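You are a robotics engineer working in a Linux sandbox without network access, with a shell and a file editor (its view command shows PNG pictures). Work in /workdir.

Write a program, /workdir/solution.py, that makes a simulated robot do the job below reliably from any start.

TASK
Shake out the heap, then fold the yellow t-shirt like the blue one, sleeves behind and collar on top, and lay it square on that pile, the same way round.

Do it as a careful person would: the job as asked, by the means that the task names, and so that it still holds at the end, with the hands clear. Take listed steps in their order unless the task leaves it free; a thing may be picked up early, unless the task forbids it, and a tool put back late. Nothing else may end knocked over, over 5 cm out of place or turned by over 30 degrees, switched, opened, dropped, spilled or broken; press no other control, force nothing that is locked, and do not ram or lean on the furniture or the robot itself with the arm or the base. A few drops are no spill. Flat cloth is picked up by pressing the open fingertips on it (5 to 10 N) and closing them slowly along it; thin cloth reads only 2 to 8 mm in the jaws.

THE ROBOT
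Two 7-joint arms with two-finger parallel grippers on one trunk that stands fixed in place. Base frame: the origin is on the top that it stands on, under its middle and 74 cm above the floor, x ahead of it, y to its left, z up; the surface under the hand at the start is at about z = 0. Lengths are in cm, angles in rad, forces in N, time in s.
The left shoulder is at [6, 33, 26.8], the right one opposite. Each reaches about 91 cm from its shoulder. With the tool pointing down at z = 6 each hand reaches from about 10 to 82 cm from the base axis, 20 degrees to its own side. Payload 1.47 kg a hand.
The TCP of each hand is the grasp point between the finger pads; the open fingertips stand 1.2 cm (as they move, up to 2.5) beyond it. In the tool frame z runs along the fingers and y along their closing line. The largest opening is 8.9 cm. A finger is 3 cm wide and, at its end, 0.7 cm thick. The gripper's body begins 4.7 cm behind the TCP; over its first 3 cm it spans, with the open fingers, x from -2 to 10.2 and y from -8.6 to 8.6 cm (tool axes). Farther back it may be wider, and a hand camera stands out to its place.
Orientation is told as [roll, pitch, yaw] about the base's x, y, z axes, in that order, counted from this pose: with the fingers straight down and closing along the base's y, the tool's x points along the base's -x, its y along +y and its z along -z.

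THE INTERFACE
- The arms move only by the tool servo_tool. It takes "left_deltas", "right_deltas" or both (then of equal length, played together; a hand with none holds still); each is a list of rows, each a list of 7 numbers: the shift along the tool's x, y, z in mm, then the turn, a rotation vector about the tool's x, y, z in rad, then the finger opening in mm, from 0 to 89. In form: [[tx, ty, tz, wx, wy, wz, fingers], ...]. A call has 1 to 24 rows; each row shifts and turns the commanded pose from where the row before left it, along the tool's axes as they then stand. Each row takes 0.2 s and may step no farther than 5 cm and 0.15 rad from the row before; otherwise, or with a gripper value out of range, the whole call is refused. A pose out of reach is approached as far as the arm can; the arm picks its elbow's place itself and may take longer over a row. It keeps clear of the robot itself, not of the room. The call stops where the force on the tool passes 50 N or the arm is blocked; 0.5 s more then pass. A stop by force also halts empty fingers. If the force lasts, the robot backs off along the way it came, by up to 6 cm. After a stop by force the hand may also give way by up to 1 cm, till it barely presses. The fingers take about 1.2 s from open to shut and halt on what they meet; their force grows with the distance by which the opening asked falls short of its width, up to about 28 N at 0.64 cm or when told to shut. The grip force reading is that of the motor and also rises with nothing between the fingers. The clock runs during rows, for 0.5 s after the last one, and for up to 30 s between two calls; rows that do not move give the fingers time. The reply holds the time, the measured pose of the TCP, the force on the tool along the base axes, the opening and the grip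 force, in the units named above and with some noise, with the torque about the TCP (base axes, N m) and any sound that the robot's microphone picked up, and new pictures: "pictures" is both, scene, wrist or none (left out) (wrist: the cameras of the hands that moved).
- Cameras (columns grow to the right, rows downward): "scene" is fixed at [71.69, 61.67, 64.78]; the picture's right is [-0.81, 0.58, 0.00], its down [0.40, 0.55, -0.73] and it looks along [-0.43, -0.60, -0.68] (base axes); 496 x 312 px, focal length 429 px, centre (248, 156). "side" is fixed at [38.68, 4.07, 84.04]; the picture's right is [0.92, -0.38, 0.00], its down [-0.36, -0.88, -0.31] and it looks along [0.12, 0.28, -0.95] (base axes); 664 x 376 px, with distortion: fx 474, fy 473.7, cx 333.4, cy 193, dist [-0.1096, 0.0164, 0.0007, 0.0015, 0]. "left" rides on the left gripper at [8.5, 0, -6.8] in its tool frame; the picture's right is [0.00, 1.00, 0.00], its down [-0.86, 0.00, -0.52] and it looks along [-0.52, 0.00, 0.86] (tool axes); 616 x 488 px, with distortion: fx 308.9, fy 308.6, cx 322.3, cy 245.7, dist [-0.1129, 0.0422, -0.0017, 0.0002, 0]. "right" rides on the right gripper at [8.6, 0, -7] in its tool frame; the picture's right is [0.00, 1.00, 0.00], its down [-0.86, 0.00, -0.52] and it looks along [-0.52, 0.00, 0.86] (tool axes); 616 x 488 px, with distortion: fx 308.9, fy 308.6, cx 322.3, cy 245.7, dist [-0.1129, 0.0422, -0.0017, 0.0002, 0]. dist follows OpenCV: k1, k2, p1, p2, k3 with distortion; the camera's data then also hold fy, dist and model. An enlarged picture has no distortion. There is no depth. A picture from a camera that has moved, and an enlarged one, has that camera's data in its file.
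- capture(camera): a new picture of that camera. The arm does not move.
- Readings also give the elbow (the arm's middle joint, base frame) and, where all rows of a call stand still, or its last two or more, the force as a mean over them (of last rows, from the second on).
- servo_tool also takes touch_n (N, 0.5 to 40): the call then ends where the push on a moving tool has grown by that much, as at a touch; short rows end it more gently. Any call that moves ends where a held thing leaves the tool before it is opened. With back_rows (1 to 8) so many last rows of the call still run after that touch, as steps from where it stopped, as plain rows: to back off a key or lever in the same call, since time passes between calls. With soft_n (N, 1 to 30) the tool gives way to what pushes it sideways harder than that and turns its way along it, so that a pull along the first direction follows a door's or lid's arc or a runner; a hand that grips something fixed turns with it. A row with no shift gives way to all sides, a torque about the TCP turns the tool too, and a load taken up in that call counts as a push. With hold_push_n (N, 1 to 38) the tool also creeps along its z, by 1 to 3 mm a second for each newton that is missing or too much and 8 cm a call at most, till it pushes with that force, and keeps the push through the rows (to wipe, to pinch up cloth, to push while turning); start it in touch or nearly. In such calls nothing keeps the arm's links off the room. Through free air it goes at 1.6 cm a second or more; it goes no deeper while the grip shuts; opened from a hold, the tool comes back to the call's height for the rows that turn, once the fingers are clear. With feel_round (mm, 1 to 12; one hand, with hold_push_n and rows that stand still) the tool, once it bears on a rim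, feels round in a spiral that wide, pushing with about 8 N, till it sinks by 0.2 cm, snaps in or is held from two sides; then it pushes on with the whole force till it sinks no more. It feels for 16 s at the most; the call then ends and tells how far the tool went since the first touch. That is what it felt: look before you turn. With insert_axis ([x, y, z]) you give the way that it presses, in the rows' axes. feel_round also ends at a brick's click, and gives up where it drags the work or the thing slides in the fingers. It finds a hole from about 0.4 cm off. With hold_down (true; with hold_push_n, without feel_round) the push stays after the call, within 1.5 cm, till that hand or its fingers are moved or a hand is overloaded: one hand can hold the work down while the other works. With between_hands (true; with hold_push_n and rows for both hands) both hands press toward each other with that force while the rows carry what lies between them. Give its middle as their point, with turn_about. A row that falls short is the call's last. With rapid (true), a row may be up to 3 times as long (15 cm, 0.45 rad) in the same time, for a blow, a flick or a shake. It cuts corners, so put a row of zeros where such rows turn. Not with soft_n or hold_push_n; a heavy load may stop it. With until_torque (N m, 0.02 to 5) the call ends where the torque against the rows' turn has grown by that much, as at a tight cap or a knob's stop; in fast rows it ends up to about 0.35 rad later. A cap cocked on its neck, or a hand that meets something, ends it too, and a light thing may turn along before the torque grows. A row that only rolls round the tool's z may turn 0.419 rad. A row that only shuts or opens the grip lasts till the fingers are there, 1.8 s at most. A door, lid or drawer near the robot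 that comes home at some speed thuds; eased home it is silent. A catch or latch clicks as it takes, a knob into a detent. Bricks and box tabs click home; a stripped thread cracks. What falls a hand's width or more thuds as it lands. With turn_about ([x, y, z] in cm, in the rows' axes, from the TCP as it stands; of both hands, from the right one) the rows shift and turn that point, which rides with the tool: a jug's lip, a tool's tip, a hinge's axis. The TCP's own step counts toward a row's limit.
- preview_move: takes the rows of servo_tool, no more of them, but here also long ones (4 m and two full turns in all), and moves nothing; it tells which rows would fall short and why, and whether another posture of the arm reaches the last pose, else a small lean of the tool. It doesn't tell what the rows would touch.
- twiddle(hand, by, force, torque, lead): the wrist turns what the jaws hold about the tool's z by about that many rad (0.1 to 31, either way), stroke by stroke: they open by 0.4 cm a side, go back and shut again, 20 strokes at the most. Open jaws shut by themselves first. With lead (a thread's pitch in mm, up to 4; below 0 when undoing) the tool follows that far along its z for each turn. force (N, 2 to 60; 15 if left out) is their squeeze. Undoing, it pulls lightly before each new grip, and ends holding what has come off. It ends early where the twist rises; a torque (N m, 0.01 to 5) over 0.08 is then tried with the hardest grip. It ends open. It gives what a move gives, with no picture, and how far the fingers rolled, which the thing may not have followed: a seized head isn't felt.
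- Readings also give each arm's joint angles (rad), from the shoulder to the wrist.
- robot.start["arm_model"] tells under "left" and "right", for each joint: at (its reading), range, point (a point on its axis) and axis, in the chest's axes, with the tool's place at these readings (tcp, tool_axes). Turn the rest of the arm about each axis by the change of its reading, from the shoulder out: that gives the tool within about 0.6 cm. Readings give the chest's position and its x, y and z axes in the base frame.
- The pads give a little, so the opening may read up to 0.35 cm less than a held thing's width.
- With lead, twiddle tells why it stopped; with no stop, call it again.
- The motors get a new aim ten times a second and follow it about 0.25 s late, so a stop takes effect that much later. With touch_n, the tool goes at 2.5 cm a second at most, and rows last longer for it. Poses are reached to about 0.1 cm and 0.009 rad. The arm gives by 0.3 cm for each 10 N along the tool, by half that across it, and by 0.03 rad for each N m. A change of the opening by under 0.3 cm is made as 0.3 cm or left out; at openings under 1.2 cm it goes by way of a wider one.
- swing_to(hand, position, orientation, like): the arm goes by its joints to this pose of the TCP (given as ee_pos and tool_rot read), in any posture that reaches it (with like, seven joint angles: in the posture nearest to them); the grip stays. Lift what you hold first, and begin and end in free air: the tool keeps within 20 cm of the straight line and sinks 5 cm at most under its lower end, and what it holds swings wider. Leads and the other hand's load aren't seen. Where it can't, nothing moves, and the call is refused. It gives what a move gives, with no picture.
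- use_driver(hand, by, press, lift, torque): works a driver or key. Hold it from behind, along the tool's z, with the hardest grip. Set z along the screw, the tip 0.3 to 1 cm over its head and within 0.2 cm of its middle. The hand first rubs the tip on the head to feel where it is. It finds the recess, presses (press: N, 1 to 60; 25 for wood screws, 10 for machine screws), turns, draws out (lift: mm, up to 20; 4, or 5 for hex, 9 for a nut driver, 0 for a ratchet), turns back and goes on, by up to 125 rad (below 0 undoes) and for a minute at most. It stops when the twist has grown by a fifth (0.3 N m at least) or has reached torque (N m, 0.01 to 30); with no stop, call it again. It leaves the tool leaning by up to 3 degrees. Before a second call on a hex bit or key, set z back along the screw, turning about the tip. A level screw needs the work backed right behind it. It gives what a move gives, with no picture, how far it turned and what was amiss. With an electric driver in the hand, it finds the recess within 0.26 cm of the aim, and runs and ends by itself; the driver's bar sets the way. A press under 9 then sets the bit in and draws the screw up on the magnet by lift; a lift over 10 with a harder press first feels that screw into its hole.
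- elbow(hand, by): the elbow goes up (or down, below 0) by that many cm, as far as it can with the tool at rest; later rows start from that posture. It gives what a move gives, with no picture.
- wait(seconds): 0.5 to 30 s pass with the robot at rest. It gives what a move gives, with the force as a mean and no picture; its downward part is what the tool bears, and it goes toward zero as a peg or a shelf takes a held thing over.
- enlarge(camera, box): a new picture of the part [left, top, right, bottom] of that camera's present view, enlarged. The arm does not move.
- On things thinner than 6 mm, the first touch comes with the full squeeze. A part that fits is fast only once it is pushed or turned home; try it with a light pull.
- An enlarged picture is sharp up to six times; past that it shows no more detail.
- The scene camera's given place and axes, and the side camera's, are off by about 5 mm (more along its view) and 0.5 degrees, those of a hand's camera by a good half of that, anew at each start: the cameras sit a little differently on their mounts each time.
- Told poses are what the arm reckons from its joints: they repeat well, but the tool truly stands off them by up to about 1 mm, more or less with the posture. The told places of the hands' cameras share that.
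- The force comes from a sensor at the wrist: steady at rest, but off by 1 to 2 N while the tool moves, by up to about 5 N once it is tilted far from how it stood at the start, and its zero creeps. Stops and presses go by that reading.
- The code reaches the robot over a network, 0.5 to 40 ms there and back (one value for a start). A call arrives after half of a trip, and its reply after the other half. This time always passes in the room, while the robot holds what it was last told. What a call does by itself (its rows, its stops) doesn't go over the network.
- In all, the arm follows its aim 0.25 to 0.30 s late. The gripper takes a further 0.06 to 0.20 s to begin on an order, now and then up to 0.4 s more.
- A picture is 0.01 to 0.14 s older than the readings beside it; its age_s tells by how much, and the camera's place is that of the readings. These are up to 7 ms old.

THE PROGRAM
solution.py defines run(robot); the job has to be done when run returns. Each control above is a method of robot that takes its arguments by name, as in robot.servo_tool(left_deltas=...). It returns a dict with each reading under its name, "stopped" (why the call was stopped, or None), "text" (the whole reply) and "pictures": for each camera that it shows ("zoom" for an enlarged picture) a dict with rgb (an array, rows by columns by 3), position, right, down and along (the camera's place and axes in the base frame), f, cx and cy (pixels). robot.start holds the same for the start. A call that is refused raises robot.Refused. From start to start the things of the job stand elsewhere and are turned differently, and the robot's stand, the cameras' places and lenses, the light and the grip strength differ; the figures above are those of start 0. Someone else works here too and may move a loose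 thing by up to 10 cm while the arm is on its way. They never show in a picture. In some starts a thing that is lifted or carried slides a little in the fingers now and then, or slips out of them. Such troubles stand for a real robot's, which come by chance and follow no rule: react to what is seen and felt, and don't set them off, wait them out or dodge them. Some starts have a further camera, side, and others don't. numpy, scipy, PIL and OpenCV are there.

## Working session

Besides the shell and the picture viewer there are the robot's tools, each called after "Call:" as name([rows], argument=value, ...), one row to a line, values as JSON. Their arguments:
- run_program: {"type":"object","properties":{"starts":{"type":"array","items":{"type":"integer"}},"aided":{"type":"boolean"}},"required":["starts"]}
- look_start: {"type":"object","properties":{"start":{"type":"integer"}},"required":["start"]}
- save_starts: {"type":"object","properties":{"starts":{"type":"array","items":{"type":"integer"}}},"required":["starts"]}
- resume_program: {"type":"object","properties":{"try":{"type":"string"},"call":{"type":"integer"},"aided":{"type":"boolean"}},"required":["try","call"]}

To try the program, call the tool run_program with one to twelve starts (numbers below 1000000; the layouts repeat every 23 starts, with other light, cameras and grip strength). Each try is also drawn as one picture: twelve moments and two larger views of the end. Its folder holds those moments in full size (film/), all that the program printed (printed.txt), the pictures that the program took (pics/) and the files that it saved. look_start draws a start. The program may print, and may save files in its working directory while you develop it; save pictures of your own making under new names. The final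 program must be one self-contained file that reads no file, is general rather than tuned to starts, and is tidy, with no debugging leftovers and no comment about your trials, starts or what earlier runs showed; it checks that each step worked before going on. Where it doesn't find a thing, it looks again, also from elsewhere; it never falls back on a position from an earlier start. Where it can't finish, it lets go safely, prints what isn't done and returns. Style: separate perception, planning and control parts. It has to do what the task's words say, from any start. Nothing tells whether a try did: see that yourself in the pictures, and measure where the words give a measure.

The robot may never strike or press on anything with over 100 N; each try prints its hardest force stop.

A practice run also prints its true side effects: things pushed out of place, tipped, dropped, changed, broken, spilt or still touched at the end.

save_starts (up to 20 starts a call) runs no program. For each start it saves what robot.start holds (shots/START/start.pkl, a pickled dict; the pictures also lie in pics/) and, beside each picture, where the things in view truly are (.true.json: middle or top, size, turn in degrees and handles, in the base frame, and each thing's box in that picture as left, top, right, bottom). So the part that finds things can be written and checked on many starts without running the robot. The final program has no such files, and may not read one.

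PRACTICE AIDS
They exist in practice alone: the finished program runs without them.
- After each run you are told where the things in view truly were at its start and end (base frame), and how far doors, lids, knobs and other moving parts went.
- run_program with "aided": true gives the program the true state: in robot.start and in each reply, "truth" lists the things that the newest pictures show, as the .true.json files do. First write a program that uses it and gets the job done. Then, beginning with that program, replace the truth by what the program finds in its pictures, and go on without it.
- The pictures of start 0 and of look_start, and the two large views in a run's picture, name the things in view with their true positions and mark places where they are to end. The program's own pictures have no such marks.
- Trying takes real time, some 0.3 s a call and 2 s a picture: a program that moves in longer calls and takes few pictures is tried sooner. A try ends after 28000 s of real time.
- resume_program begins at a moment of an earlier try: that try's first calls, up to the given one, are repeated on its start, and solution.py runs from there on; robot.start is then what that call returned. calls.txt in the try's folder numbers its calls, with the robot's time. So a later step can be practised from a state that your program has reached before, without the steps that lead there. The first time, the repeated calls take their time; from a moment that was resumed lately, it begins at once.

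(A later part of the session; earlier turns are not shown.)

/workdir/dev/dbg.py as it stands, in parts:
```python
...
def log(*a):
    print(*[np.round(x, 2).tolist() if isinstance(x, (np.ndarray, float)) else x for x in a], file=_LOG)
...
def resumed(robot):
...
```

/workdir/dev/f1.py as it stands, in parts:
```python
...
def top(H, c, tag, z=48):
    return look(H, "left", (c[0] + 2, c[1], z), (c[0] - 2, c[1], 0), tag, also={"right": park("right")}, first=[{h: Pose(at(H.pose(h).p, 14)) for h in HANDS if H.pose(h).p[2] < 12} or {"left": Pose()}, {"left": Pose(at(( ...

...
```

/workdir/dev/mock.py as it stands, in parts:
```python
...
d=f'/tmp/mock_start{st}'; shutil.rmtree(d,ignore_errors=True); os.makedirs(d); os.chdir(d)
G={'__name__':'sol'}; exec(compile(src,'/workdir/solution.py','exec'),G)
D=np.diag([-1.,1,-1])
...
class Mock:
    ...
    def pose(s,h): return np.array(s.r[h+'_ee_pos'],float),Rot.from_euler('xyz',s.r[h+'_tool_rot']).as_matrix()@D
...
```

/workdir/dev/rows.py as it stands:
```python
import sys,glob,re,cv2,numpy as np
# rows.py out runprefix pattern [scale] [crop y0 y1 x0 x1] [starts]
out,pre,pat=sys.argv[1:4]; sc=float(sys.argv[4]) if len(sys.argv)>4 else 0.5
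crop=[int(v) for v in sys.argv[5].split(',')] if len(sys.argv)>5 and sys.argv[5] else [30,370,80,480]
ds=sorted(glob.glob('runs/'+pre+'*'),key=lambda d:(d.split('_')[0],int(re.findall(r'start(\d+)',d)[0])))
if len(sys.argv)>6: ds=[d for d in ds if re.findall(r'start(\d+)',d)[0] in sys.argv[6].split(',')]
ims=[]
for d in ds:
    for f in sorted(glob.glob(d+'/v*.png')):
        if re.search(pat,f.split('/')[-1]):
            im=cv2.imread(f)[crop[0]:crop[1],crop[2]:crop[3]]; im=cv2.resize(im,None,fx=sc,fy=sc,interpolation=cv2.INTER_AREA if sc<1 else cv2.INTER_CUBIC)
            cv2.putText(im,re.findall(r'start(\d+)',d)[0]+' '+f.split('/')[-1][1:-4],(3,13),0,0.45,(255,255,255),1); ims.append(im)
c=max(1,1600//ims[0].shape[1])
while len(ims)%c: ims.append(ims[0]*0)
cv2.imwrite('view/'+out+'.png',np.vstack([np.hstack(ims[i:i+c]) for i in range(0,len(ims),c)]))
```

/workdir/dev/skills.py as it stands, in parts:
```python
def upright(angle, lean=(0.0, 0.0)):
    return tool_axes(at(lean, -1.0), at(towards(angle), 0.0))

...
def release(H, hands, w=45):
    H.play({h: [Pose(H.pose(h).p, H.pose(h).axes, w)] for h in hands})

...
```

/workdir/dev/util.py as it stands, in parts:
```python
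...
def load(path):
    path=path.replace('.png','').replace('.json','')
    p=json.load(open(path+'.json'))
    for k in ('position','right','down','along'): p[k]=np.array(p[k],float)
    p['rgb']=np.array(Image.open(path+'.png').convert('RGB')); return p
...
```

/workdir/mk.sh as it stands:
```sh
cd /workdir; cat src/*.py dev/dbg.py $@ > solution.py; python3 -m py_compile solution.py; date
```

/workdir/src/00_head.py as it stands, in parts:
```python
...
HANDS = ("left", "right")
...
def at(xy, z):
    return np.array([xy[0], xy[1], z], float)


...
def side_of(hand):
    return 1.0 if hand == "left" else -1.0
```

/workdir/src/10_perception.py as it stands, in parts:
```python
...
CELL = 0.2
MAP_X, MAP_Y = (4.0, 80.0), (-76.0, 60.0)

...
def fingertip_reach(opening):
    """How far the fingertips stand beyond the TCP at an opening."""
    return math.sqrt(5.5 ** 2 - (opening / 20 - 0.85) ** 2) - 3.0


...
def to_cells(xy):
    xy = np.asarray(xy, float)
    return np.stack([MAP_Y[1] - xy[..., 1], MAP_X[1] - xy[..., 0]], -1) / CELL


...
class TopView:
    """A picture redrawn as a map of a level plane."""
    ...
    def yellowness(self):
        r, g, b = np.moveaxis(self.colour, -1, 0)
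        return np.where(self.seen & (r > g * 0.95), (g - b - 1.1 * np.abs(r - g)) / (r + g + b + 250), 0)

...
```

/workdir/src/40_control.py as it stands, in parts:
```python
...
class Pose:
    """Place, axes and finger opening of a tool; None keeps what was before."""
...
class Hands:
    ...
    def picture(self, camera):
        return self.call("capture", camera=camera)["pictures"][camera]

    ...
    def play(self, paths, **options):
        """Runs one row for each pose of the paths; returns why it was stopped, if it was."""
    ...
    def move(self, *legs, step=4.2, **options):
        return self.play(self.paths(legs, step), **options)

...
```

```bash
cd /workdir && python3 - <<'EOF'
import cv2,glob,numpy as np
ims=[cv2.resize(cv2.imread(f)[50:330,150:470],None,fx=1.6,fy=1.6,interpolation=cv2.INTER_CUBIC) for f in sorted(glob.glob('runs/00[89]_*/v*.png'))]
ims.append(ims[0]*0)
cv2.imwrite('view/a.png',np.vstack([np.hstack(ims[:3]),np.hstack(ims[3:6])]))
EOF
cut -c1-250 runs/008_start2/log.txt; echo; cut -c1-330 runs/009_start3/log.txt
```

```text
[22.1, -0.7] [56.5, -2.3] [1.0, -0.05]
#1 servo 13  t=145.0 w=884 l p 32.6,20.4,20.0 F -0.8,0.4,0.3 w 8.88 g 0 q -1.7,0.9,2.3,2.6,-0.7,1.3,1.0 | r p 57.6,5.1,19.9 F 0.2,-0.3,0.5 w 8.88 g 0 q 0.2,0.8,0.7,1.2,-0.5,1.4,0.9 
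#2 servo 8  t=147.2 w=891 l p 32.5,14.3,3.0 F -0.4,0.5,1.3 w 2.95 g 0 q -1.1,0.3,1.6,2.7,-0.7,0.5,1.1 | r p 57.4,11.4,3.0 F 0.3,-0.1,2.0 w 3.05 g 0 q 0.3,1.1,0.6,1.1,-0.6,1.1,1.0 
#3 servo 4 {'hold_push_n': 7} t=150.1 w=919 l p 32.6,14.2,2.9 F -0.5,-0.1,7.2 w 0.53 g 20 q -1.1,0.3,1.5,2.7,-0.7,0.5,1.1 | r p 57.5,11.5,2.9 F 0.1,-1.4,7.3 w 0.40 g 29 q 0.4,1.1,0.6,1.1,-0.6,1.1,1.0 
#4 servo 13  t=153.2 w=947 l p 31.6,-1.5,3.5 F -0.3,0.5,1.1 w 0.47 g 20 q 0.3,0.7,0.9,1.9,-0.8,1.4,1.5 | r p 56.8,-0.8,3.4 F -0.9,0.8,2.8 w 0.40 g 28 q -0.4,1.0,0.9,1.9,-0.5,0.4,0.7 
#5 pic scene [[56.1, 0.3, 1.8], [56.2, -16.8, 2.1], [29.0, -24.2, 1.3], [29.1, 1.1, 1.8]] [22.1, -0.8, 0.4] 0.62
#6 servo 1  t=154.4 w=959 l p 31.6,-1.4,3.4 F -0.3,0.4,0.1 w 2.20 g 0 q 0.3,0.7,0.9,1.9,-0.8,1.4,1.5 | r p 56.8,-0.8,3.2 F -0.3,0.6,2.5 w 2.20 g 0 q -0.4,1.0,0.9,1.9,-0.5,0.4,0.7 
#7 servo 5  t=155.9 w=971 l p 31.5,-3.5,11.9 F 0.1,0.6,-0.2 w 2.20 g 0 q 0.3,0.6,0.9,1.8,-0.7,1.6,1.5 | r p 56.7,-3.0,12.0 F -0.5,0.0,0.8 w 2.20 g 0 q -0.6,0.8,1.1,2.0,-0.4,0.6,0.6 
#8 servo 16  t=160.4 w=978 l p 36.6,-1.6,38.0 F -0.1,0.2,0.0 w 8.88 g 0 q -0.3,-0.6,1.0,2.0,0.2,1.1,0.6 | r p 30.1,-40.0,29.9 F 0.3,-0.1,0.1 w 8.88 g 0 q -2.3,1.3,2.5,2.5,-0.6,1.7,0.5 
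#9 pic left [[55.9, -1.3, 1.8], [56.2, -16.8, 2.1], [29.0, -24.2, 1.3], [28.4, 0.3, 1.6]] [22.1, -0.8, 0.5] 0.63
#10 servo 13  t=164.5 w=986 l p 56.3,-9.9,20.1 F -0.1,-0.1,0.0 w 8.88 g 0 q -2.1,-0.8,2.4,1.1,0.5,1.4,-1.1 | r p 32.0,-27.9,20.0 F 0.3,-0.3,0.2 w 8.88 g 0 q -2.4,0.8,2.7,2.7,-0.3,1.2,2.1 
#11 servo 8  t=166.8 w=997 l p 56.1,-16.0,3.0 F -0.7,0.0,1.6 w 3.00 g 0 q -2.1,-1.2,2.5,0.9,0.6,1.2,-1.1 | r p 32.1,-21.7,2.9 F 0.2,-0.2,0.6 w 2.95 g 0 q -2.1,0.2,2.5,2.9,-0.3,0.4,2.2 
#12 servo 4 {'hold_push_n': 7} t=172.9 w=1066 l p 56.3,-16.1,2.9 F -0.1,0.6,7.3 w 0.40 g 10 q -2.1,-1.2,2.5,0.9,0.6,1.2,-1.1 | r p 32.2,-21.6,2.8 F 0.1,-0.8,5.7 w 0.45 g 8 q -2.1,0.2,2.5,2.9,-0.3,0.4,2.2 
#13 servo 16  t=178.2 w=1115 l p 56.6,-3.8,3.7 F -0.9,0.0,2.9 w 0.35 g 9 q -2.5,-0.7,3.0,1.7,1.0,0.7,-1.8 | r p 33.1,4.2,3.8 F 0.2,-1.7,5.0 w 0.45 g 8 q -1.4,-0.8,2.3,1.7,0.3,1.3,2.4 
#14 pic scene [[55.9, -1.2, 1.7], [56.4, -6.3, 2.9], [32.1, -0.2, 2.8], [28.6, 1.0, 1.1]] [21.1, -0.4, 0.2] 0.38
#15 servo 1  t=180.2 w=1143 l p 56.7,-3.7,3.6 F -0.9,0.1,3.7 w 2.15 g 0 q -2.5,-0.7,3.0,1.8,1.0,0.7,-1.9 | r p 33.1,4.3,3.9 F 0.7,-0.7,1.5 w 2.20 g 0 q -1.4,-0.8,2.3,1.7,0.3,1.3,2.4 
#16 servo 6  t=182.7 w=1161 l p 56.9,-1.7,11.8 F -0.7,0.3,0.2 w 2.15 g 0 q -2.4,-0.5,2.8,1.8,1.0,0.9,-1.8 | r p 33.1,6.3,11.8 F 0.2,-0.9,-0.4 w 2.25 g 0 q -1.4,-0.8,2.2,1.6,0.3,1.5,2.4 
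#17 servo 20  t=188.3 w=1171 l p 36.8,-1.4,38.1 F -0.2,0.3,0.3 w 8.88 g 0 q -1.6,0.3,2.7,2.0,-0.6,1.3,1.2 | r p 30.1,-40.0,29.8 F 0.5,-0.1,0.0 w 8.88 g 0 q -2.0,1.5,2.5,2.5,-0.8,1.9,0.7 
#18 pic left [[56.1, -0.8, 2.0], [55.8, -3.6, 4.5], [31.2, 0.1, 3.9], [28.6, 0.8, 1.2]] [21.1, -0.4, 0.2] 0.38
#19 servo 17  t=193.2 w=1190 l p 23.4,6.9,2.9 F -0.5,1.1,3.0 w 3.00 g 0 q -1.5,0.1,2.5,2.8,-0.1,0.4,2.6 | r p 22.3,-8.3,2.9 F 0.2,-0.2,0.0 w 3.00 g 0 q -1.7,0.1,2.7,2.9,-0.2,0.4,2.7 
#20 servo 4 {'hold_push_n': 7} t=195.1 w=1207 l p 23.4,6.7,2.8 F -0.1,0.5,8.1 w 0.20 g 28 q -1.5,0.1,2.5,2.8,-0.1,0.4,2.6 | r p 22.3,-8.3,2.5 F -1.7,-2.5,7.1 w 0.00 g 22 q -1.7,0.1,2.7,2.9,-0.1,0.4,2.7 
#21 servo 23  t=201.0 w=1263 l p 56.2,5.4,4.4 F -0.5,0.6,0.1 w 0.20 g 28 q -2.2,-0.8,2.5,1.5,0.6,1.2,1.7 | r p 55.6,-9.9,4.1 F -0.3,-1.0,0.1 w 0.00 g 22 q -2.2,-0.7,2.5,1.7,0.5,1.1,1.7 
#22 pic scene [[55.8, -0.8, 1.6], [55.1, -3.4, 4.3], [43.8, 0.1, 1.3], [47.9, -1.1, 2.3]] [56.5, -1.1, 2.9] 0.21
#23 servo 1  t=202.2 w=1274 l p 56.2,5.4,4.4 F -0.3,0.6,-0.2 w 2.15 g 0 q -2.2,-0.8,2.5,1.5,0.6,1.2,1.7 | r p 55.6,-9.9,4.1 F -0.4,-1.0,0.1 w 2.20 g 0 q -2.2,-0.7,2.5,1.7,0.5,1.1,1.7 
#24 servo 4  t=204.3 w=1287 l p 57.0,5.3,11.9 F -0.3,0.6,0.2 w 2.20 g 0 q -2.2,-0.8,2.4,1.4,0.5,1.3,1.7 | r p 56.5,-10.0,11.9 F 0.0,-0.8,0.2 w 2.20 g 0 q -2.2,-0.6,2.5,1.6,0.5,1.3,1.7 
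#25 servo 19  t=209.3 w=1293 l p 45.6,-1.7,26.3 F -0.2,0.5,-0.1 w 8.88 g 0 q -1.7,0.0,2.6,2.1,-0.5,0.8,1.1 | r p 29.9,-39.9,30.1 F -0.1,-0.4,-0.2 w 8.88 g 0 q -2.4,1.2,2.6,2.5,-0.5,1.6,0.4 
#26 pic left [[55.9, -0.8, 1.7], [55.2, -3.5, 4.4], [43.7, 0.0, 1.2], [47.6, -1.1, 2.4]] [55.8, -1.3, 2.8] 0.22

[21.8, -2.4] [56.45, -3.4] [1.0, -0.03]
#1 servo 18  t=145.2 w=762 l p 53.8,12.7,13.9 F -1.0,-1.3,0.6 w 6.99 g 0 q -1.2,-0.9,1.7,2.3,1.4,0.5,-0.4 | r p 36.0,-13.0,2.6 F -3.0,0.1,13.4 w 0.00 g 22 q -1.3,-0.5,1.7,2.7,1.5,0.9,-0.8 
#2 servo 17  t=149.1 w=782 l p 64.3,6.4,8.3 F -0.9,-1.5,0.8 w 6.99 g 0 q -1.6,-1.2,1.9,1.9,1.4,0.6,-0.3 
#3 pic scene [[56.7, -19.8, 0.9], [66.2, 10.3, 1.8], [37.8, 20.3, 0.3], [30.2, -26.4, 0.6]] [23.7, -0.7, 0.2] 0.9
#4 servo 20  t=153.8 w=804 l p 63.9,-3.6,8.3 F -1.0,-0.8,0.3 w 6.99 g 0 q -1.6,-1.2,2.0,1.7,1.2,0.6,0.0 
#5 pic scene [[62.8, -20.8, 1.7], [66.4, 8.9, 2.4], [38.8, 19.9, 0.3], [30.1, -26.4, 0.6]] [23.9, -0.6, 0.2] 0.94
#6 servo 20  t=156.9 w=820 l p 52.1,-13.2,7.5 F -0.8,-0.8,0.4 w 6.99 g 0 q -1.6,-0.8,2.4,1.8,0.1,0.3,1.0 
#7 pic scene [[62.8, -20.8, 1.7], [66.4, 8.9, 2.4], [38.8, 19.9, 0.3], [30.1, -26.4, 0.6]] [23.9, -0.6, 0.2] 0.94
#8 servo 17  t=161.0 w=828 l p 36.6,-3.0,38.0 F -0.6,-0.6,0.5 w 8.88 g 0 q -1.4,0.3,2.6,1.9,-0.6,1.3,1.3 | r p 29.9,-39.9,29.9 F 0.6,0.2,-0.2 w 8.88 g 0 q -1.0,-1.0,0.4,2.5,0.4,1.5,-0.7 
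#9 pic left [[62.8, -20.8, 1.7], [66.4, 8.9, 2.4], [38.8, 19.9, 0.3], [30.1, -26.4, 0.6]] [23.9, -0.6, 0.2] 0.94
#10 servo 14  t=164.5 w=834 l p 41.0,20.4,21.8 F 0.0,0.4,0.3 w 8.88 g 0 q -1.8,0.5,2.3,2.4,-0.5,1.1,2.0 | r p 62.9,-2.6,21.1 F 0.9,0.8,-0.1 w 8.88 g 0 q -2.1,-0.8,2.2,1.2,0.6,1.4,-1.1 STOP stopped in row 14 (right hand): the force on the tool passed its limit at 50 N (the readings are from after th
     ! stops so far: 1, the hardest at 50 N
#11 servo 9  t=165.5 w=835 l p 41.0,19.7,20.1 F -0.4,-0.5,0.4 w 4.12 g 2 q -1.8,0.5,2.3,2.4,-0.5,1.1,2.1 | r p 63.3,-1.1,20.8 F 0.2,0.2,1.0 w 8.60 g 0 q -2.1,-0.8,2.2,1.2,0.6,1.4,-1.1 STOP stopped in row 3 (right hand): the force on the tool passed its limit at 75 N (the readings are from after the
     ! stops so far: 2, the hardest at 75 N
#12 servo 4 {'hold_push_n': 7} t=168.5 w=839 l p 41.1,19.7,17.6 F 0.1,-0.2,0.3 w 0.00 g 23 q -1.8,0.5,2.2,2.5,-0.5,1.0,2.1 | r p 63.3,-1.2,19.2 F 0.8,0.4,0.1 w 0.00 g 20 q -2.1,-0.8,2.2,1.2,0.6,1.3,-1.1 
     ! stops so far: 2, the hardest at 75 N
#13 servo 21  t=170.8 w=842 l p 41.3,16.3,7.3 F 0.1,0.1,0.2 w 0.00 g 22 q -1.5,-0.1,1.9,2.5,0.0,0.6,1.9 | r p 66.0,6.5,5.8 F -2.5,-0.5,0.0 w 0.21 g 0 q -2.3,-1.2,2.4,0.8,0.8,1.3,-1.1 STOP stopped in row 8 (right hand): the force on the tool passed its limit at 50 N (the readings are from after the
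     ! stops so far: 3, the hardest at 75 N
#14 pic scene [[62.8, -20.8, 1.7], [66.4, 8.9, 2.4], [38.8, 19.9, 0.3], [30.1, -26.4, 0.6]] [23.9, -0.6, 0.2] 0.94
#15 servo 1  t=177.0 w=848 l p 41.3,16.2,7.3 F -0.3,-0.5,0.2 w 2.21 g 0 q -1.5,-0.1,1.9,2.5,0.0,0.6,1.9 | r p 65.4,6.8,5.3 F -28.2,-7.7,1.3 w 1.77 g 0 q -2.2,-1.2,2.4,0.9,0.8,1.2,-1.1 
     ! stops so far: 3, the hardest at 75 N
#16 servo 4  t=178.4 w=850 l p 41.3,16.1,12.0 F -0.2,-0.4,0.3 w 2.21 g 0 q -1.5,0.2,2.0,2.5,-0.4,0.8,2.2 | r p 65.2,6.4,11.2 F -20.4,-1.3,-11.4 w 1.79 g 0 q -2.3,-1.2,2.4,0.7,0.8,1.4,-1.1 
     ! stops so far: 3, the hardest at 75 N
#17 servo 19  t=182.8 w=854 l p 41.6,-3.4,38.1 F -0.4,-1.1,0.4 w 8.88 g 0 q -1.1,0.2,2.2,1.8,-0.6,1.3,1.2 | r p 30.5,-40.4,30.6 F 0.6,0.3,-0.1 w 8.83 g 0 q -0.9,-1.0,0.4,2.5,0.4,1.5,-0.7 
     ! stops so far: 3, the hardest at 75 N
#18 pic left [[62.8, -20.8, 1.7], [66.4, 8.9, 2.4], [38.8, 19.9, 0.3], [30.1, -26.4, 0.6]] [23.9, -0.6, 0.2] 0.94
#19 servo 8  t=185.2 w=859 l p 60.1,-12.3,22.5 F -0.6,-0.4,0.4 w 8.88 g 0 q -2.3,-1.1,2.4,0.4,0.6,1.6,0.5 | r p 33.0,-31.4,21.4 F 0.8,0.1,-0.2 w 8.88 g 0 q -0.8,-1.0,0.7,2.7,0.6,1.4,-0.4 
     ! stops so far: 3, the hardest at 75 N
#20 servo 9  t=187.0 w=863 l p 60.2,-12.3,22.0 F -0.2,-0.1,0.6 w 2.97 g 0 q -2.3,-1.1,2.4,0.4,0.6,1.6,0.5 | r p 33.1,-29.7,18.7 F 0.6,0.3,-0.2 w 2.97 g 0 q -0.6,-0.8,0.6,2.7,0.5,1.2,-0.2 
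     ! stops so far: 3, the hardest at 75 N
#21 servo 4 {'hold_push_n': 7} t=188.9 w=865 l p 60.2,-12.3,20.7 F 0.4,-0.3,0.1 w 0.00 g 22 q -2.2,-1.1,2.4,0.6,0.6,1.6,0.4 | r p 33.1,-29.7,17.6 F 0.7,0.2,0.1 w 0.00 g 23 q -0.6,-0.8,0.6,2.7,0.5,1.1,-0.2 
     ! stops so far: 3, the hardest at 75 N
#22 servo 24  t=190.1 w=868 l p 60.9,-13.8,16.7 F 0.0,-0.3,0.3 w 0.00 g 23 q -2.3,-1.2,2.5,0.4,0.6,1.6,0.5 | r p 33.3,-27.2,13.6 F 0.8,0.3,0.0 w 0.00 g 23 q -0.6,-0.7,0.8,2.8,0.6,1.0,-0.1 
     ! stops so far: 3, the hardest at 75 N
REFUSED servo_tool row 1 steps farther than a row can; nothing moved
```

View /workdir/view/a.png

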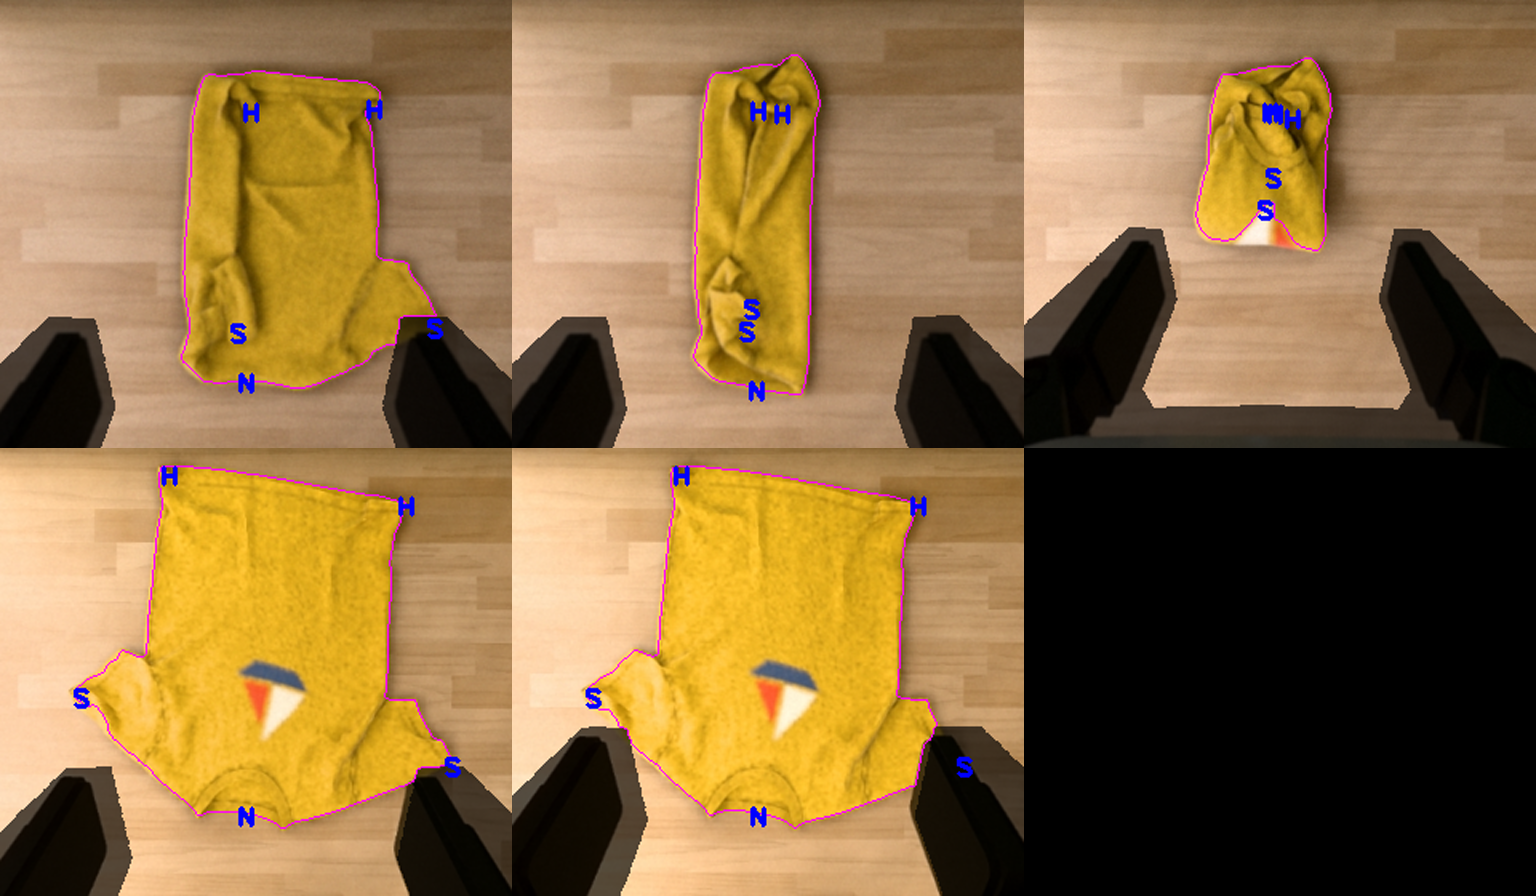

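```bash
cd /workdir && python3 - <<'EOF'
import json,glob
for s in range(23):
    d={}
    for f in glob.glob(f'shots/{s}/pics/*.true.json'):
        for t in json.load(open(f))['things']: d[t['name']]=t
    b=d.get('folded blue t-shirt',{}); y=d.get('yellow t-shirt',{})
    print(s,{k:v for k,v in b.items() if k not in('name','box')}, y.get('own_corners',[0,0,0,0])[2:])
EOF
sed -n '/def hpose/,/^def fold/p' dev/f1.py | head -n -1 > dev/skills2.py
cat > dev/f2.py <<'EOF'
def edge_at(s, x, sg):
    o = s.outline[np.abs(s.outline[:, 0] - x) < 1.2]
    c = o[:, 1].mean()
    return np.array([x, np.median(o[(o[:, 1] - c) * sg > 0, 1])])

def run(robot):
    H = resumed(robot)
    s = top(H, (41, -3), "a", 50)
    trials = [(42, (30, 1.0), (30, 1.5)), (47, (30, 2.0), (30, 2.6)), (52, (20, 1.2), (45, 1.5)), (44, (45, 2.5), (16, 1.4))]
    for x, a, b in trials:
        spots, ws = {}, {}
        for h, (w, d) in (("left", a), ("right", b)):
            sg = side_of(h); e = edge_at(s, x, sg)
            spots[h] = e - (0, sg * (d - w / 20)); ws[h] = w
        log("trial", x, a, b, spots)
        R = upright(0)
        P = lambda dz, g=None, dy=0: {h: Pose(at(spots[h] + (0, dy * side_of(h)), fingertip_reach(ws[h]) + dz), R, ws[h] if g is None else g) for h in HANDS}
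        H.move(P(7), P(1.3), {**P(0.3), "step": 0.6})
        H.play({h: [Pose(H.pose(h).p, H.pose(h).axes, g) for g in (ws[h], ws[h], 0, 0)] for h in HANDS}, hold_push_n=7)
        H.move(P(5, 0, -1.5), step=2)
        for h in HANDS: H.picture(h)
        if min(H.reading[h + "_grasp_force"] for h in HANDS) < 15:
            H.play({h: [Pose(H.pose(h).p, H.pose(h).axes, g) for g in (3.2, 0, 0)] for h in HANDS})
        H.move(P(2, 0, 0.5), P(0.6, 0, 1.0), step=2)
        release(H, HANDS, 30)
        s = top(H, (41, -3), "b", 50)
EOF
sh mk.sh dev/skills.py dev/skills2.py dev/f2.py; python3 dev/mock.py 3
```

```text
0 {} [[58.4, 16.3, 0.1], [50.8, 35.3, 0.1]]
1 {} [[57.5, 17.5, 0.1], [42.9, 31.8, 0.1]]
2 {} [[66.7, 10.0, 0.1], [51.2, 23.3, 0.1]]
3 {} [[60.5, 9.0, 0.1], [56.8, 29.1, 0.1]]
4 {} [[69.4, 21.7, 0.1], [61.3, 40.5, 0.1]]
5 {} [[66.1, 16.0, 0.1], [61.4, 35.9, 0.1]]
6 {} [[67.1, 28.4, 0.1], [56.0, 45.6, 0.1]]
7 {} [[59.9, 6.7, 0.1], [54.9, 26.5, 0.1]]
8 {} [[64.8, 25.7, 0.1], [51.9, 41.5, 0.1]]
9 {} [[61.1, 7.6, 0.1], [48.2, 23.5, 0.1]]
10 {} [[64.3, 12.4, 0.1], [54.4, 30.3, 0.1]]
11 {} [[52.3, 15.1, 0.1], [46.3, 34.7, 0.1]]
12 {} [[69.1, 15.1, 0.1], [57.9, 32.2, 0.1]]
13 {} [[61.0, 15.0, 0.1], [50.9, 32.8, 0.1]]
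14 {} [[59.5, 25.2, 0.1], [57.3, 45.5, 0.1]]
15 {} [[66.6, 9.1, 0.1], [54.0, 25.2, 0.1]]
16 {} [[60.9, 15.4, 0.1], [50.2, 32.9, 0.1]]
17 {} [[69.1, 21.0, 0.1], [60.0, 39.3, 0.1]]
18 {} [[64.0, 15.5, 0.1], [56.4, 34.4, 0.1]]
19 {} [[59.5, 21.8, 0.1], [51.1, 40.4, 0.1]]
20 {} [[57.3, 19.1, 0.1], [49.9, 38.1, 0.1]]
21 {} [[62.5, 15.9, 0.1], [54.7, 34.8, 0.1]]
22 {} [[69.7, 17.3, 0.1], [61.7, 36.1, 0.1]]
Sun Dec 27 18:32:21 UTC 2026
call 1 left q7 [34.  30.9 34. ] [ 0.08 -0.67 -0.    2.3  -0.    1.51 -2.94]
done calls 39 t 51
```

Call:
resume_program(try="007_start3", call=54, aided=true)

```text
start 3: the program ran to its end; ended at 205 s after 39 calls; force stops 0; side effects: none; picture: runs/010_start3/film.png
truly, at the start (base frame, cm): yellow t-shirt middle [59.3, 19.9, 3.2], its own corners (two of the hem, then the upper outer ends) [[51.7, 22.3, 0.1], [58.8, 20.5, 0.1], [60.5, 9.0, 0.1], [56.8, 29.1, 0.1]], the middle of its top edge [66.4, 14.9, 0.5], 21% lying open
truly, at the end (base frame, cm): yellow t-shirt middle [41.8, -4.0, 0.5], its own corners (two of the hem, then the upper outer ends) [[57.1, -21.5, 1.6], [56.6, 9.4, 3.0], [36.6, 18.6, 0.4], [32.5, -26.3, 0.4]], the middle of its top edge [22.5, -2.3, 0.2], 85% lying open; folded blue t-shirt middle [28.4, -48.9, 3.1], turned -89.0 degrees; folded green t-shirt middle [28.7, -48.8, 1.0], turned -90.0 degrees; checked napkin middle [54.8, -50.4, 2.2], its own corners [[63.6, -44.7, 0.1], [57.5, -55.5, 0.1], [56.9, -58.0, 0.1], [44.1, -38.5, 0.1]], 26% lying open
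```

```bash
cd /workdir; d=$(ls -d runs/* | tail -1); sed 's/ q [-0-9.,]*//g' $d/log.txt | cut -c1-200 | grep -v pic; ls $d/pics | grep png | tr '\n' ' '
```

```text
#1 servo 14  t=144.3 w=7 l p 38.4,-3.0,39.9 F -0.5,-1.1,0.5 w 8.88 g 0 | r p 30.0,-40.0,30.0 F 0.7,0.3,0.0 w 8.88 g 0 
trial 42 (30, 1.0) (30, 1.5) {'left': array([42. , 14.1]), 'right': array([ 42.        , -17.99997323])}
#3 servo 13  t=147.7 w=22 l p 42.1,14.1,2.8 F -0.3,-0.2,1.0 w 2.99 g 0 | r p 42.2,-18.2,2.7 F -1.1,0.3,5.7 w 2.97 g 0 
#4 servo 4 {'hold_push_n': 7} t=149.9 w=50 l p 42.1,13.9,2.7 F 0.0,-2.4,6.7 w 0.07 g 28 | r p 42.2,-18.1,2.7 F 1.1,2.2,7.2 w 0.23 g 28 
#5 servo 3  t=151.1 w=68 l p 41.9,12.8,7.1 F 0.0,-0.5,0.3 w 0.07 g 28 | r p 41.8,-16.6,7.2 F 0.2,0.2,-0.3 w 0.23 g 27 
#8 servo 3  t=152.3 w=89 l p 42.1,15.0,3.1 F 0.0,-2.7,0.4 w 0.07 g 28 | r p 42.1,-18.9,3.1 F 0.6,2.7,1.4 w 0.23 g 28 
#9 servo 1  t=153.7 w=102 l p 42.0,15.1,3.1 F -0.1,-0.4,0.5 w 2.97 g 0 | r p 42.0,-19.0,3.1 F 0.7,0.4,-0.1 w 3.04 g 0 
#10 servo 13  t=156.9 w=115 l p 38.5,-3.1,40.0 F -0.5,-0.8,0.5 w 8.88 g 0 | r p 29.9,-40.0,29.9 F 0.6,0.3,0.1 w 8.88 g 0 
trial 47 (30, 2.0) (30, 2.6) {'left': array([47.       , 13.4883154]), 'right': array([ 47.        , -16.22820975])}
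#12 servo 13  t=160.2 w=129 l p 47.1,13.6,2.8 F -0.1,-0.5,0.9 w 2.97 g 1 | r p 47.0,-16.3,2.8 F 0.1,0.4,1.3 w 2.97 g 0 
#13 servo 4 {'hold_push_n': 7} t=166.4 w=219 l p 47.2,13.5,2.7 F -1.9,-1.0,8.1 w 0.21 g 28 | r p 47.2,-16.1,2.7 F -0.6,2.0,6.8 w 0.37 g 10 
#14 servo 3  t=167.6 w=234 l p 46.8,12.0,7.1 F -0.5,-0.5,0.5 w 0.21 g 28 | r p 46.8,-14.9,7.1 F 0.5,0.0,-0.4 w 0.37 g 9 
#17 servo 3  t=169.4 w=260 l p 46.8,12.0,7.1 F -0.3,-0.5,0.4 w 0.00 g 22 | r p 46.9,-14.9,7.1 F 0.5,0.3,-0.3 w 0.32 g 28 
#18 servo 3  t=170.6 w=275 l p 47.0,14.5,3.0 F -0.2,-0.2,0.3 w 0.00 g 23 | r p 47.0,-17.3,3.0 F 0.4,0.3,0.0 w 0.32 g 28 
#19 servo 1  t=172.0 w=288 l p 47.0,14.5,3.0 F -0.2,-0.2,0.3 w 2.99 g 0 | r p 47.0,-17.3,3.0 F 0.5,0.1,-0.2 w 3.04 g 0 
#20 servo 14  t=175.4 w=301 l p 38.5,-3.0,40.0 F -0.6,-0.8,0.6 w 8.88 g 0 | r p 29.9,-40.0,30.0 F 0.5,0.0,-0.6 w 8.88 g 0 
trial 52 (20, 1.2) (45, 1.5) {'left': array([52.        , 12.18920177]), 'right': array([ 52.  , -19.15])}
#22 servo 13  t=178.7 w=314 l p 52.1,12.1,2.9 F 0.0,-0.2,0.8 w 2.00 g 0 | r p 52.0,-19.1,2.6 F 0.0,0.6,3.2 w 4.49 g 0 
#23 servo 4 {'hold_push_n': 7} t=181.1 w=346 l p 52.3,12.0,2.7 F -1.6,-0.8,7.5 w 0.00 g 23 | r p 52.1,-19.0,2.7 F 1.1,2.6,6.7 w 0.23 g 28 
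#24 servo 3  t=182.3 w=360 l p 51.9,10.8,7.2 F 0.1,-0.4,0.4 w 0.00 g 23 | r p 51.8,-17.8,6.9 F 0.4,0.0,-0.3 w 0.23 g 28 
#27 servo 3  t=183.6 w=378 l p 52.0,13.2,3.1 F -0.3,-0.4,0.7 w 0.00 g 23 | r p 52.0,-20.1,3.0 F 0.5,0.5,-0.1 w 0.23 g 28 
#28 servo 1  t=184.9 w=391 l p 52.0,13.1,3.1 F -0.3,-0.4,0.6 w 2.99 g 0 | r p 52.0,-20.1,3.0 F 0.5,0.3,-0.1 w 3.04 g 0 
#29 servo 15  t=188.7 w=401 l p 38.3,-3.1,39.9 F -0.5,-0.9,0.4 w 8.88 g 0 | r p 30.0,-40.0,30.1 F 0.7,0.3,-0.1 w 8.88 g 0 
trial 44 (45, 2.5) (16, 1.4) {'left': array([44.        , 11.56171136]), 'right': array([ 44. , -18.6])}
#31 servo 13  t=192.0 w=415 l p 44.0,11.7,2.7 F -0.6,0.2,1.3 w 4.44 g 0 | r p 44.1,-18.6,2.8 F 0.6,0.1,1.6 w 1.61 g 0 
#32 servo 4 {'hold_push_n': 7} t=198.2 w=504 l p 44.1,11.5,2.7 F 0.2,-1.8,6.4 w 0.21 g 28 | r p 44.2,-18.5,2.7 F 0.0,2.1,6.7 w 0.28 g 4 
#33 servo 3  t=199.4 w=523 l p 43.9,10.2,7.0 F 0.0,-0.3,0.2 w 0.21 g 28 | r p 43.9,-17.2,7.1 F 0.5,0.4,-0.4 w 0.16 g 28 
#36 servo 3  t=200.8 w=550 l p 44.0,12.4,2.9 F -0.2,-2.6,0.5 w 0.21 g 28 | r p 44.0,-19.5,3.2 F 0.7,2.9,0.3 w 0.16 g 28 
#37 servo 1  t=201.9 w=569 l p 44.0,12.5,2.9 F -0.3,-0.1,0.2 w 2.99 g 0 | r p 44.0,-19.6,3.2 F 0.6,0.2,0.1 w 2.97 g 0 
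#38 servo 13  t=205.1 w=584 l p 38.5,-3.1,40.0 F -0.5,-0.9,0.3 w 8.88 g 0 | r p 30.0,-40.0,30.0 F 0.7,0.2,-0.1 w 8.88 g 0 
076_left.png 078_left.png 083_left.png 084_right.png 088_left.png 093_left.png 094_right.png 100_left.png 105_left.png 106_right.png 111_left.png 116_left.png 117_right.png 121_left.png 
```

```bash
cd /workdir && python3 - <<'EOF'
import cv2,glob,numpy as np
d='runs/010_start3/pics/'
fs=['083_left','084_right','093_left','094_right','105_left','106_right','116_left','117_right']
ims=[cv2.imread(d+f+'.png')[170:488,120:520] for f in fs]
vs=[cv2.imread(f)[50:368,120:520] for f in sorted(glob.glob('runs/010_start3/v*.png'))][1:]
cv2.imwrite('view/a.png',np.vstack([np.hstack(ims[0::2]),np.hstack(ims[1::2]),np.hstack(vs)]))
EOF
```

```text
(no output)
```

View /workdir/view/a.png

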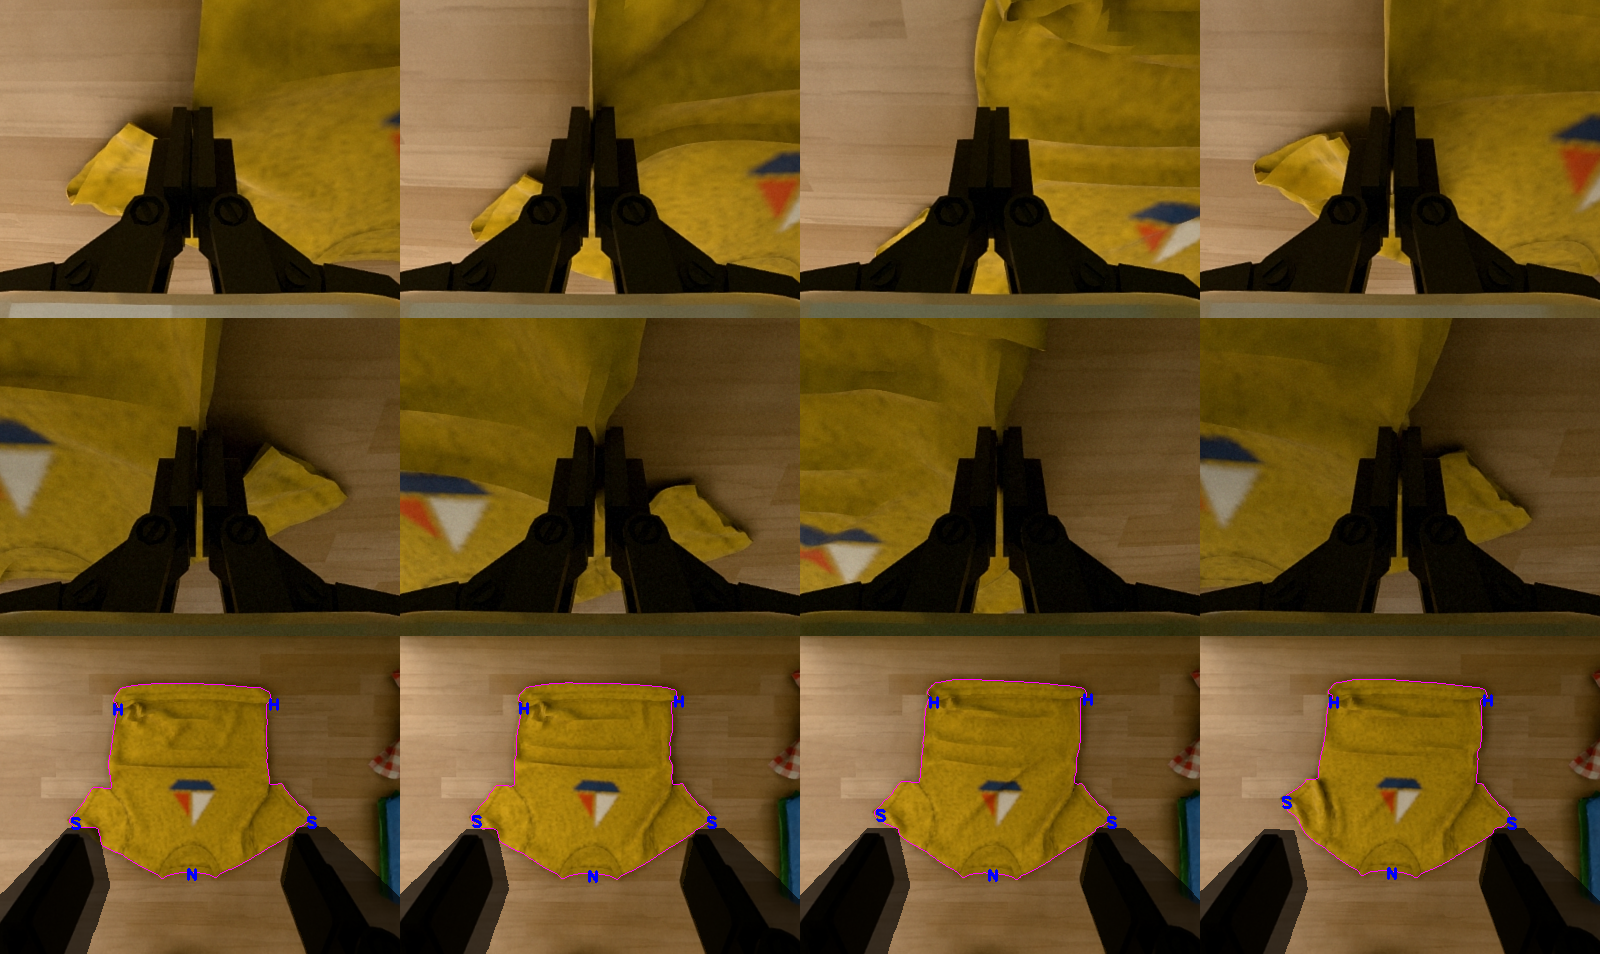

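```bash
cd /workdir && python3 dev/rows.py a 007 'lay[12]' 0.8 && grep -h ^pile runs/007_start*/log.txt | tr '\n' ' '; grep -h "^span" runs/007_start*/log.txt | tr '\n' ' '
```

```text
pile [26.86, -48.81] pile [27.89, -49.59] pile [27.4, -48.27] pile [25.57, -48.32] pile [28.6, -48.57] pile [28.43, -48.45] pile [32.36, -44.97] pile [31.23, -44.41] pile [26.24, -39.4] pile [28.95, -49.26] pile [28.04, -39.1] pile [26.72, -48.51] span 45.03 span 38.51 span 29.68 span 50.13 span 45.56 span 23.63 span 73.36 span 28.43 span 12.64 span 49.17 span 46.96 span 30.08 span 46.42 span 45.46 span 29.17 span 48.32 span 45.72 span 29.76 span 46.35 span 29.07 span 82.28 span 47.0 span 20.74 span 80.84 span 30.38 span 49.96 span 45.91 span 27.69 
```

View /workdir/view/a.png

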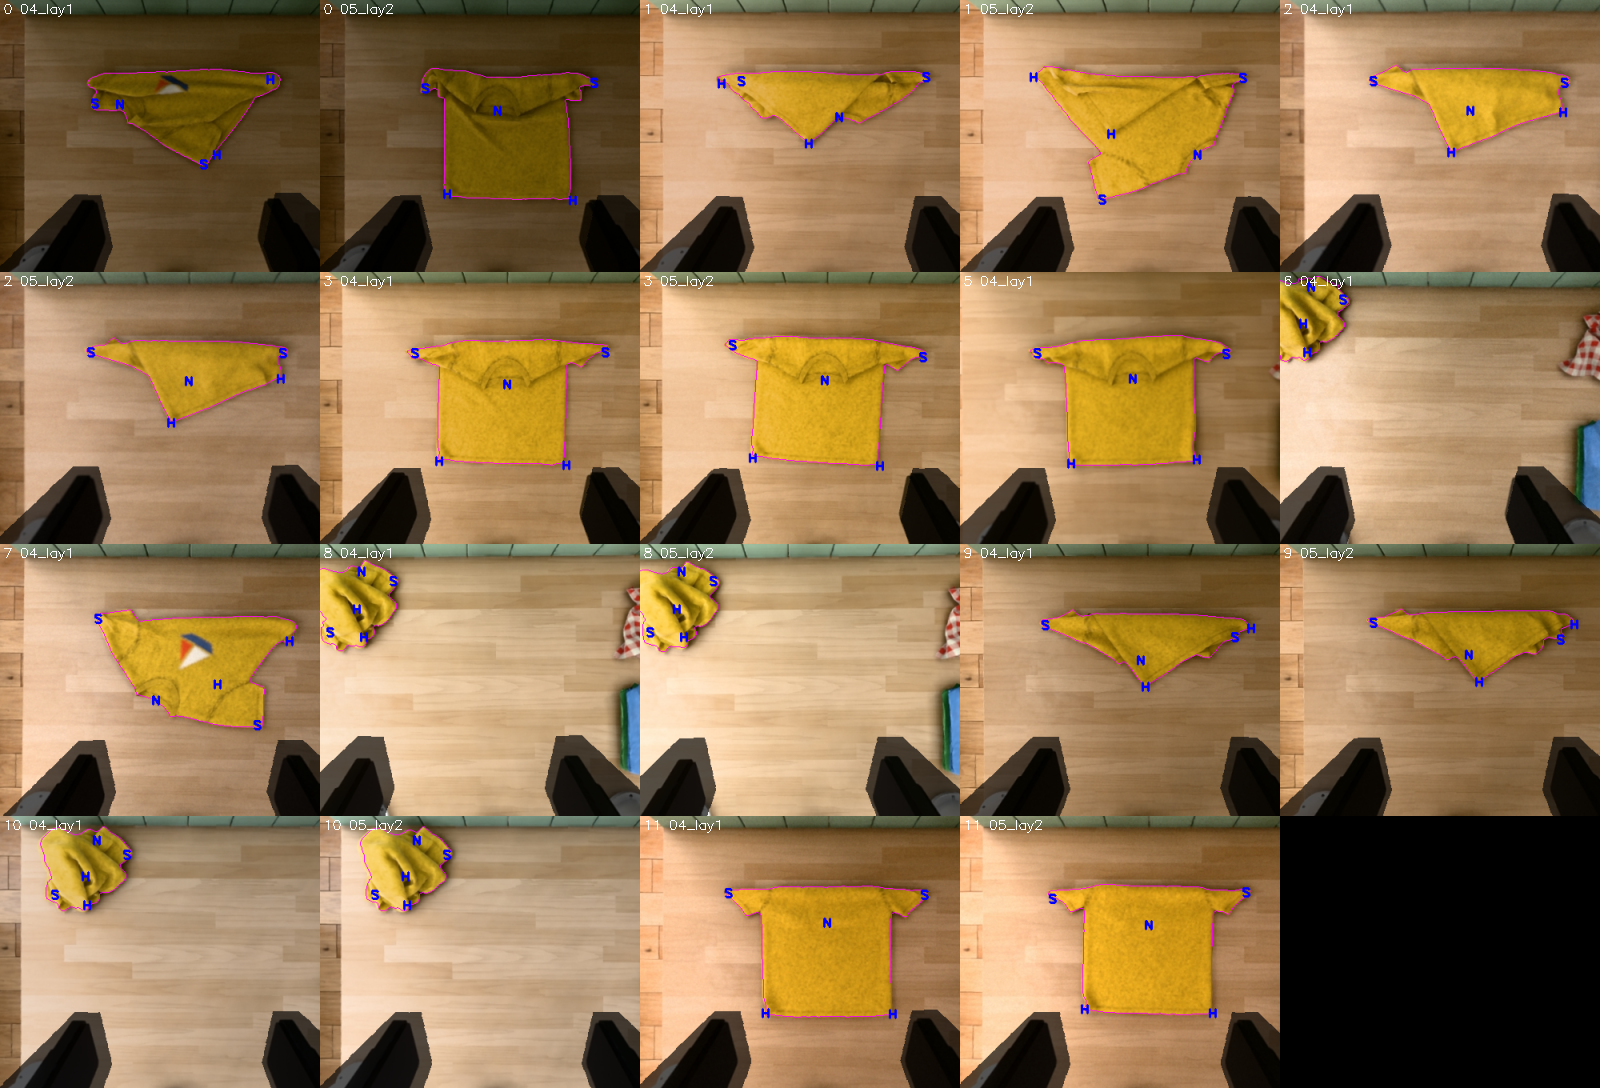

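```bash
cd /workdir && cat > dev/lib.py <<'EOF'
import glob,pickle,re,os,cv2,numpy as np,sys
G={'__name__':'sol'}
exec(compile(''.join(open(f).read() for f in sorted(glob.glob('/workdir/src/*.py'))),'sol','exec'),G)
globals().update({k:v for k,v in G.items() if not k.startswith('__')})
def views(pat,height=0.5):
    fs=sorted(glob.glob('/workdir/runs/'+pat+'.pkl'),key=lambda f:(f.split('/')[-2][:3],int(re.findall(r'start(\d+)',f)[0]),f))
    for f in fs:
        pic,g,truth=pickle.load(open(f,'rb'))[:3]
        yield f.split('/')[-2].replace('_start','/')+' '+f.split('/')[-1][1:-4],TopView(pic,height,g and Pose(*g)),truth
def canvas(v):
    im=np.clip(v.rgb,0,255).astype(np.uint8)[...,::-1].copy(); im[~v.seen]//=3; return im
def line(im,pts,c=(255,0,255),closed=False): cv2.polylines(im,[(to_cells(np.array(pts)[:,:2])*8).round().astype(np.int32)],closed,c,1,cv2.LINE_AA,3)
def dot(im,p,c=(0,0,255)): cv2.circle(im,tuple(int(x) for x in to_cells(np.array(p[:2]))),4,c,2)
def crop(im,c,r,name,size=320):
    u,v=to_cells(np.array(c)); n=int(2*r/CELL)
    o=cv2.resize(cv2.getRectSubPix(im,(n,n),(float(u),float(v))),(size,size),interpolation=cv2.INTER_AREA if n>size else cv2.INTER_CUBIC)
    for k,t in enumerate(name.split('\n')): cv2.putText(o,t,(3,13+15*k),0,0.45,(255,255,255),1)
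    return o
def montage(ims,out='a'):
    c=max(1,1600//ims[0].shape[1]); ims=list(ims)
    while len(ims)%c: ims.append(ims[0]*0)
    cv2.imwrite('/workdir/view/'+out+'.png',np.vstack([np.hstack(ims[i:i+c]) for i in range(0,len(ims),c)]))
EOF
sed -i 's/MAP_X, MAP_Y = (4.0, 80.0), (-76.0, 60.0)/MAP_X, MAP_Y = (0.0, 86.0), (-76.0, 60.0)/' src/10_perception.py
cat > /tmp/t.py <<'EOF'
import sys; sys.path.insert(0,'/workdir/dev')
from lib import *
ims=[]
for n,v,t in views('007*/v01_heap'):
    y=v.yellowness(); im=cv2.applyColorMap(np.clip((y+0.03)*1200,0,255).astype(np.uint8),cv2.COLORMAP_JET)
    ims.append(crop(im,t['centre'][:2],20,n,266))
    r,g,b=np.moveaxis(v.colour,-1,0); q=(r-g)/(r+g)
    im=cv2.applyColorMap(np.clip((q+0.15)*700,0,255).astype(np.uint8),cv2.COLORMAP_JET)
    ims.append(crop(im,t['centre'][:2],20,n,266))
montage(ims)
EOF
python3 /tmp/t.py
```

```text
(no output)
```

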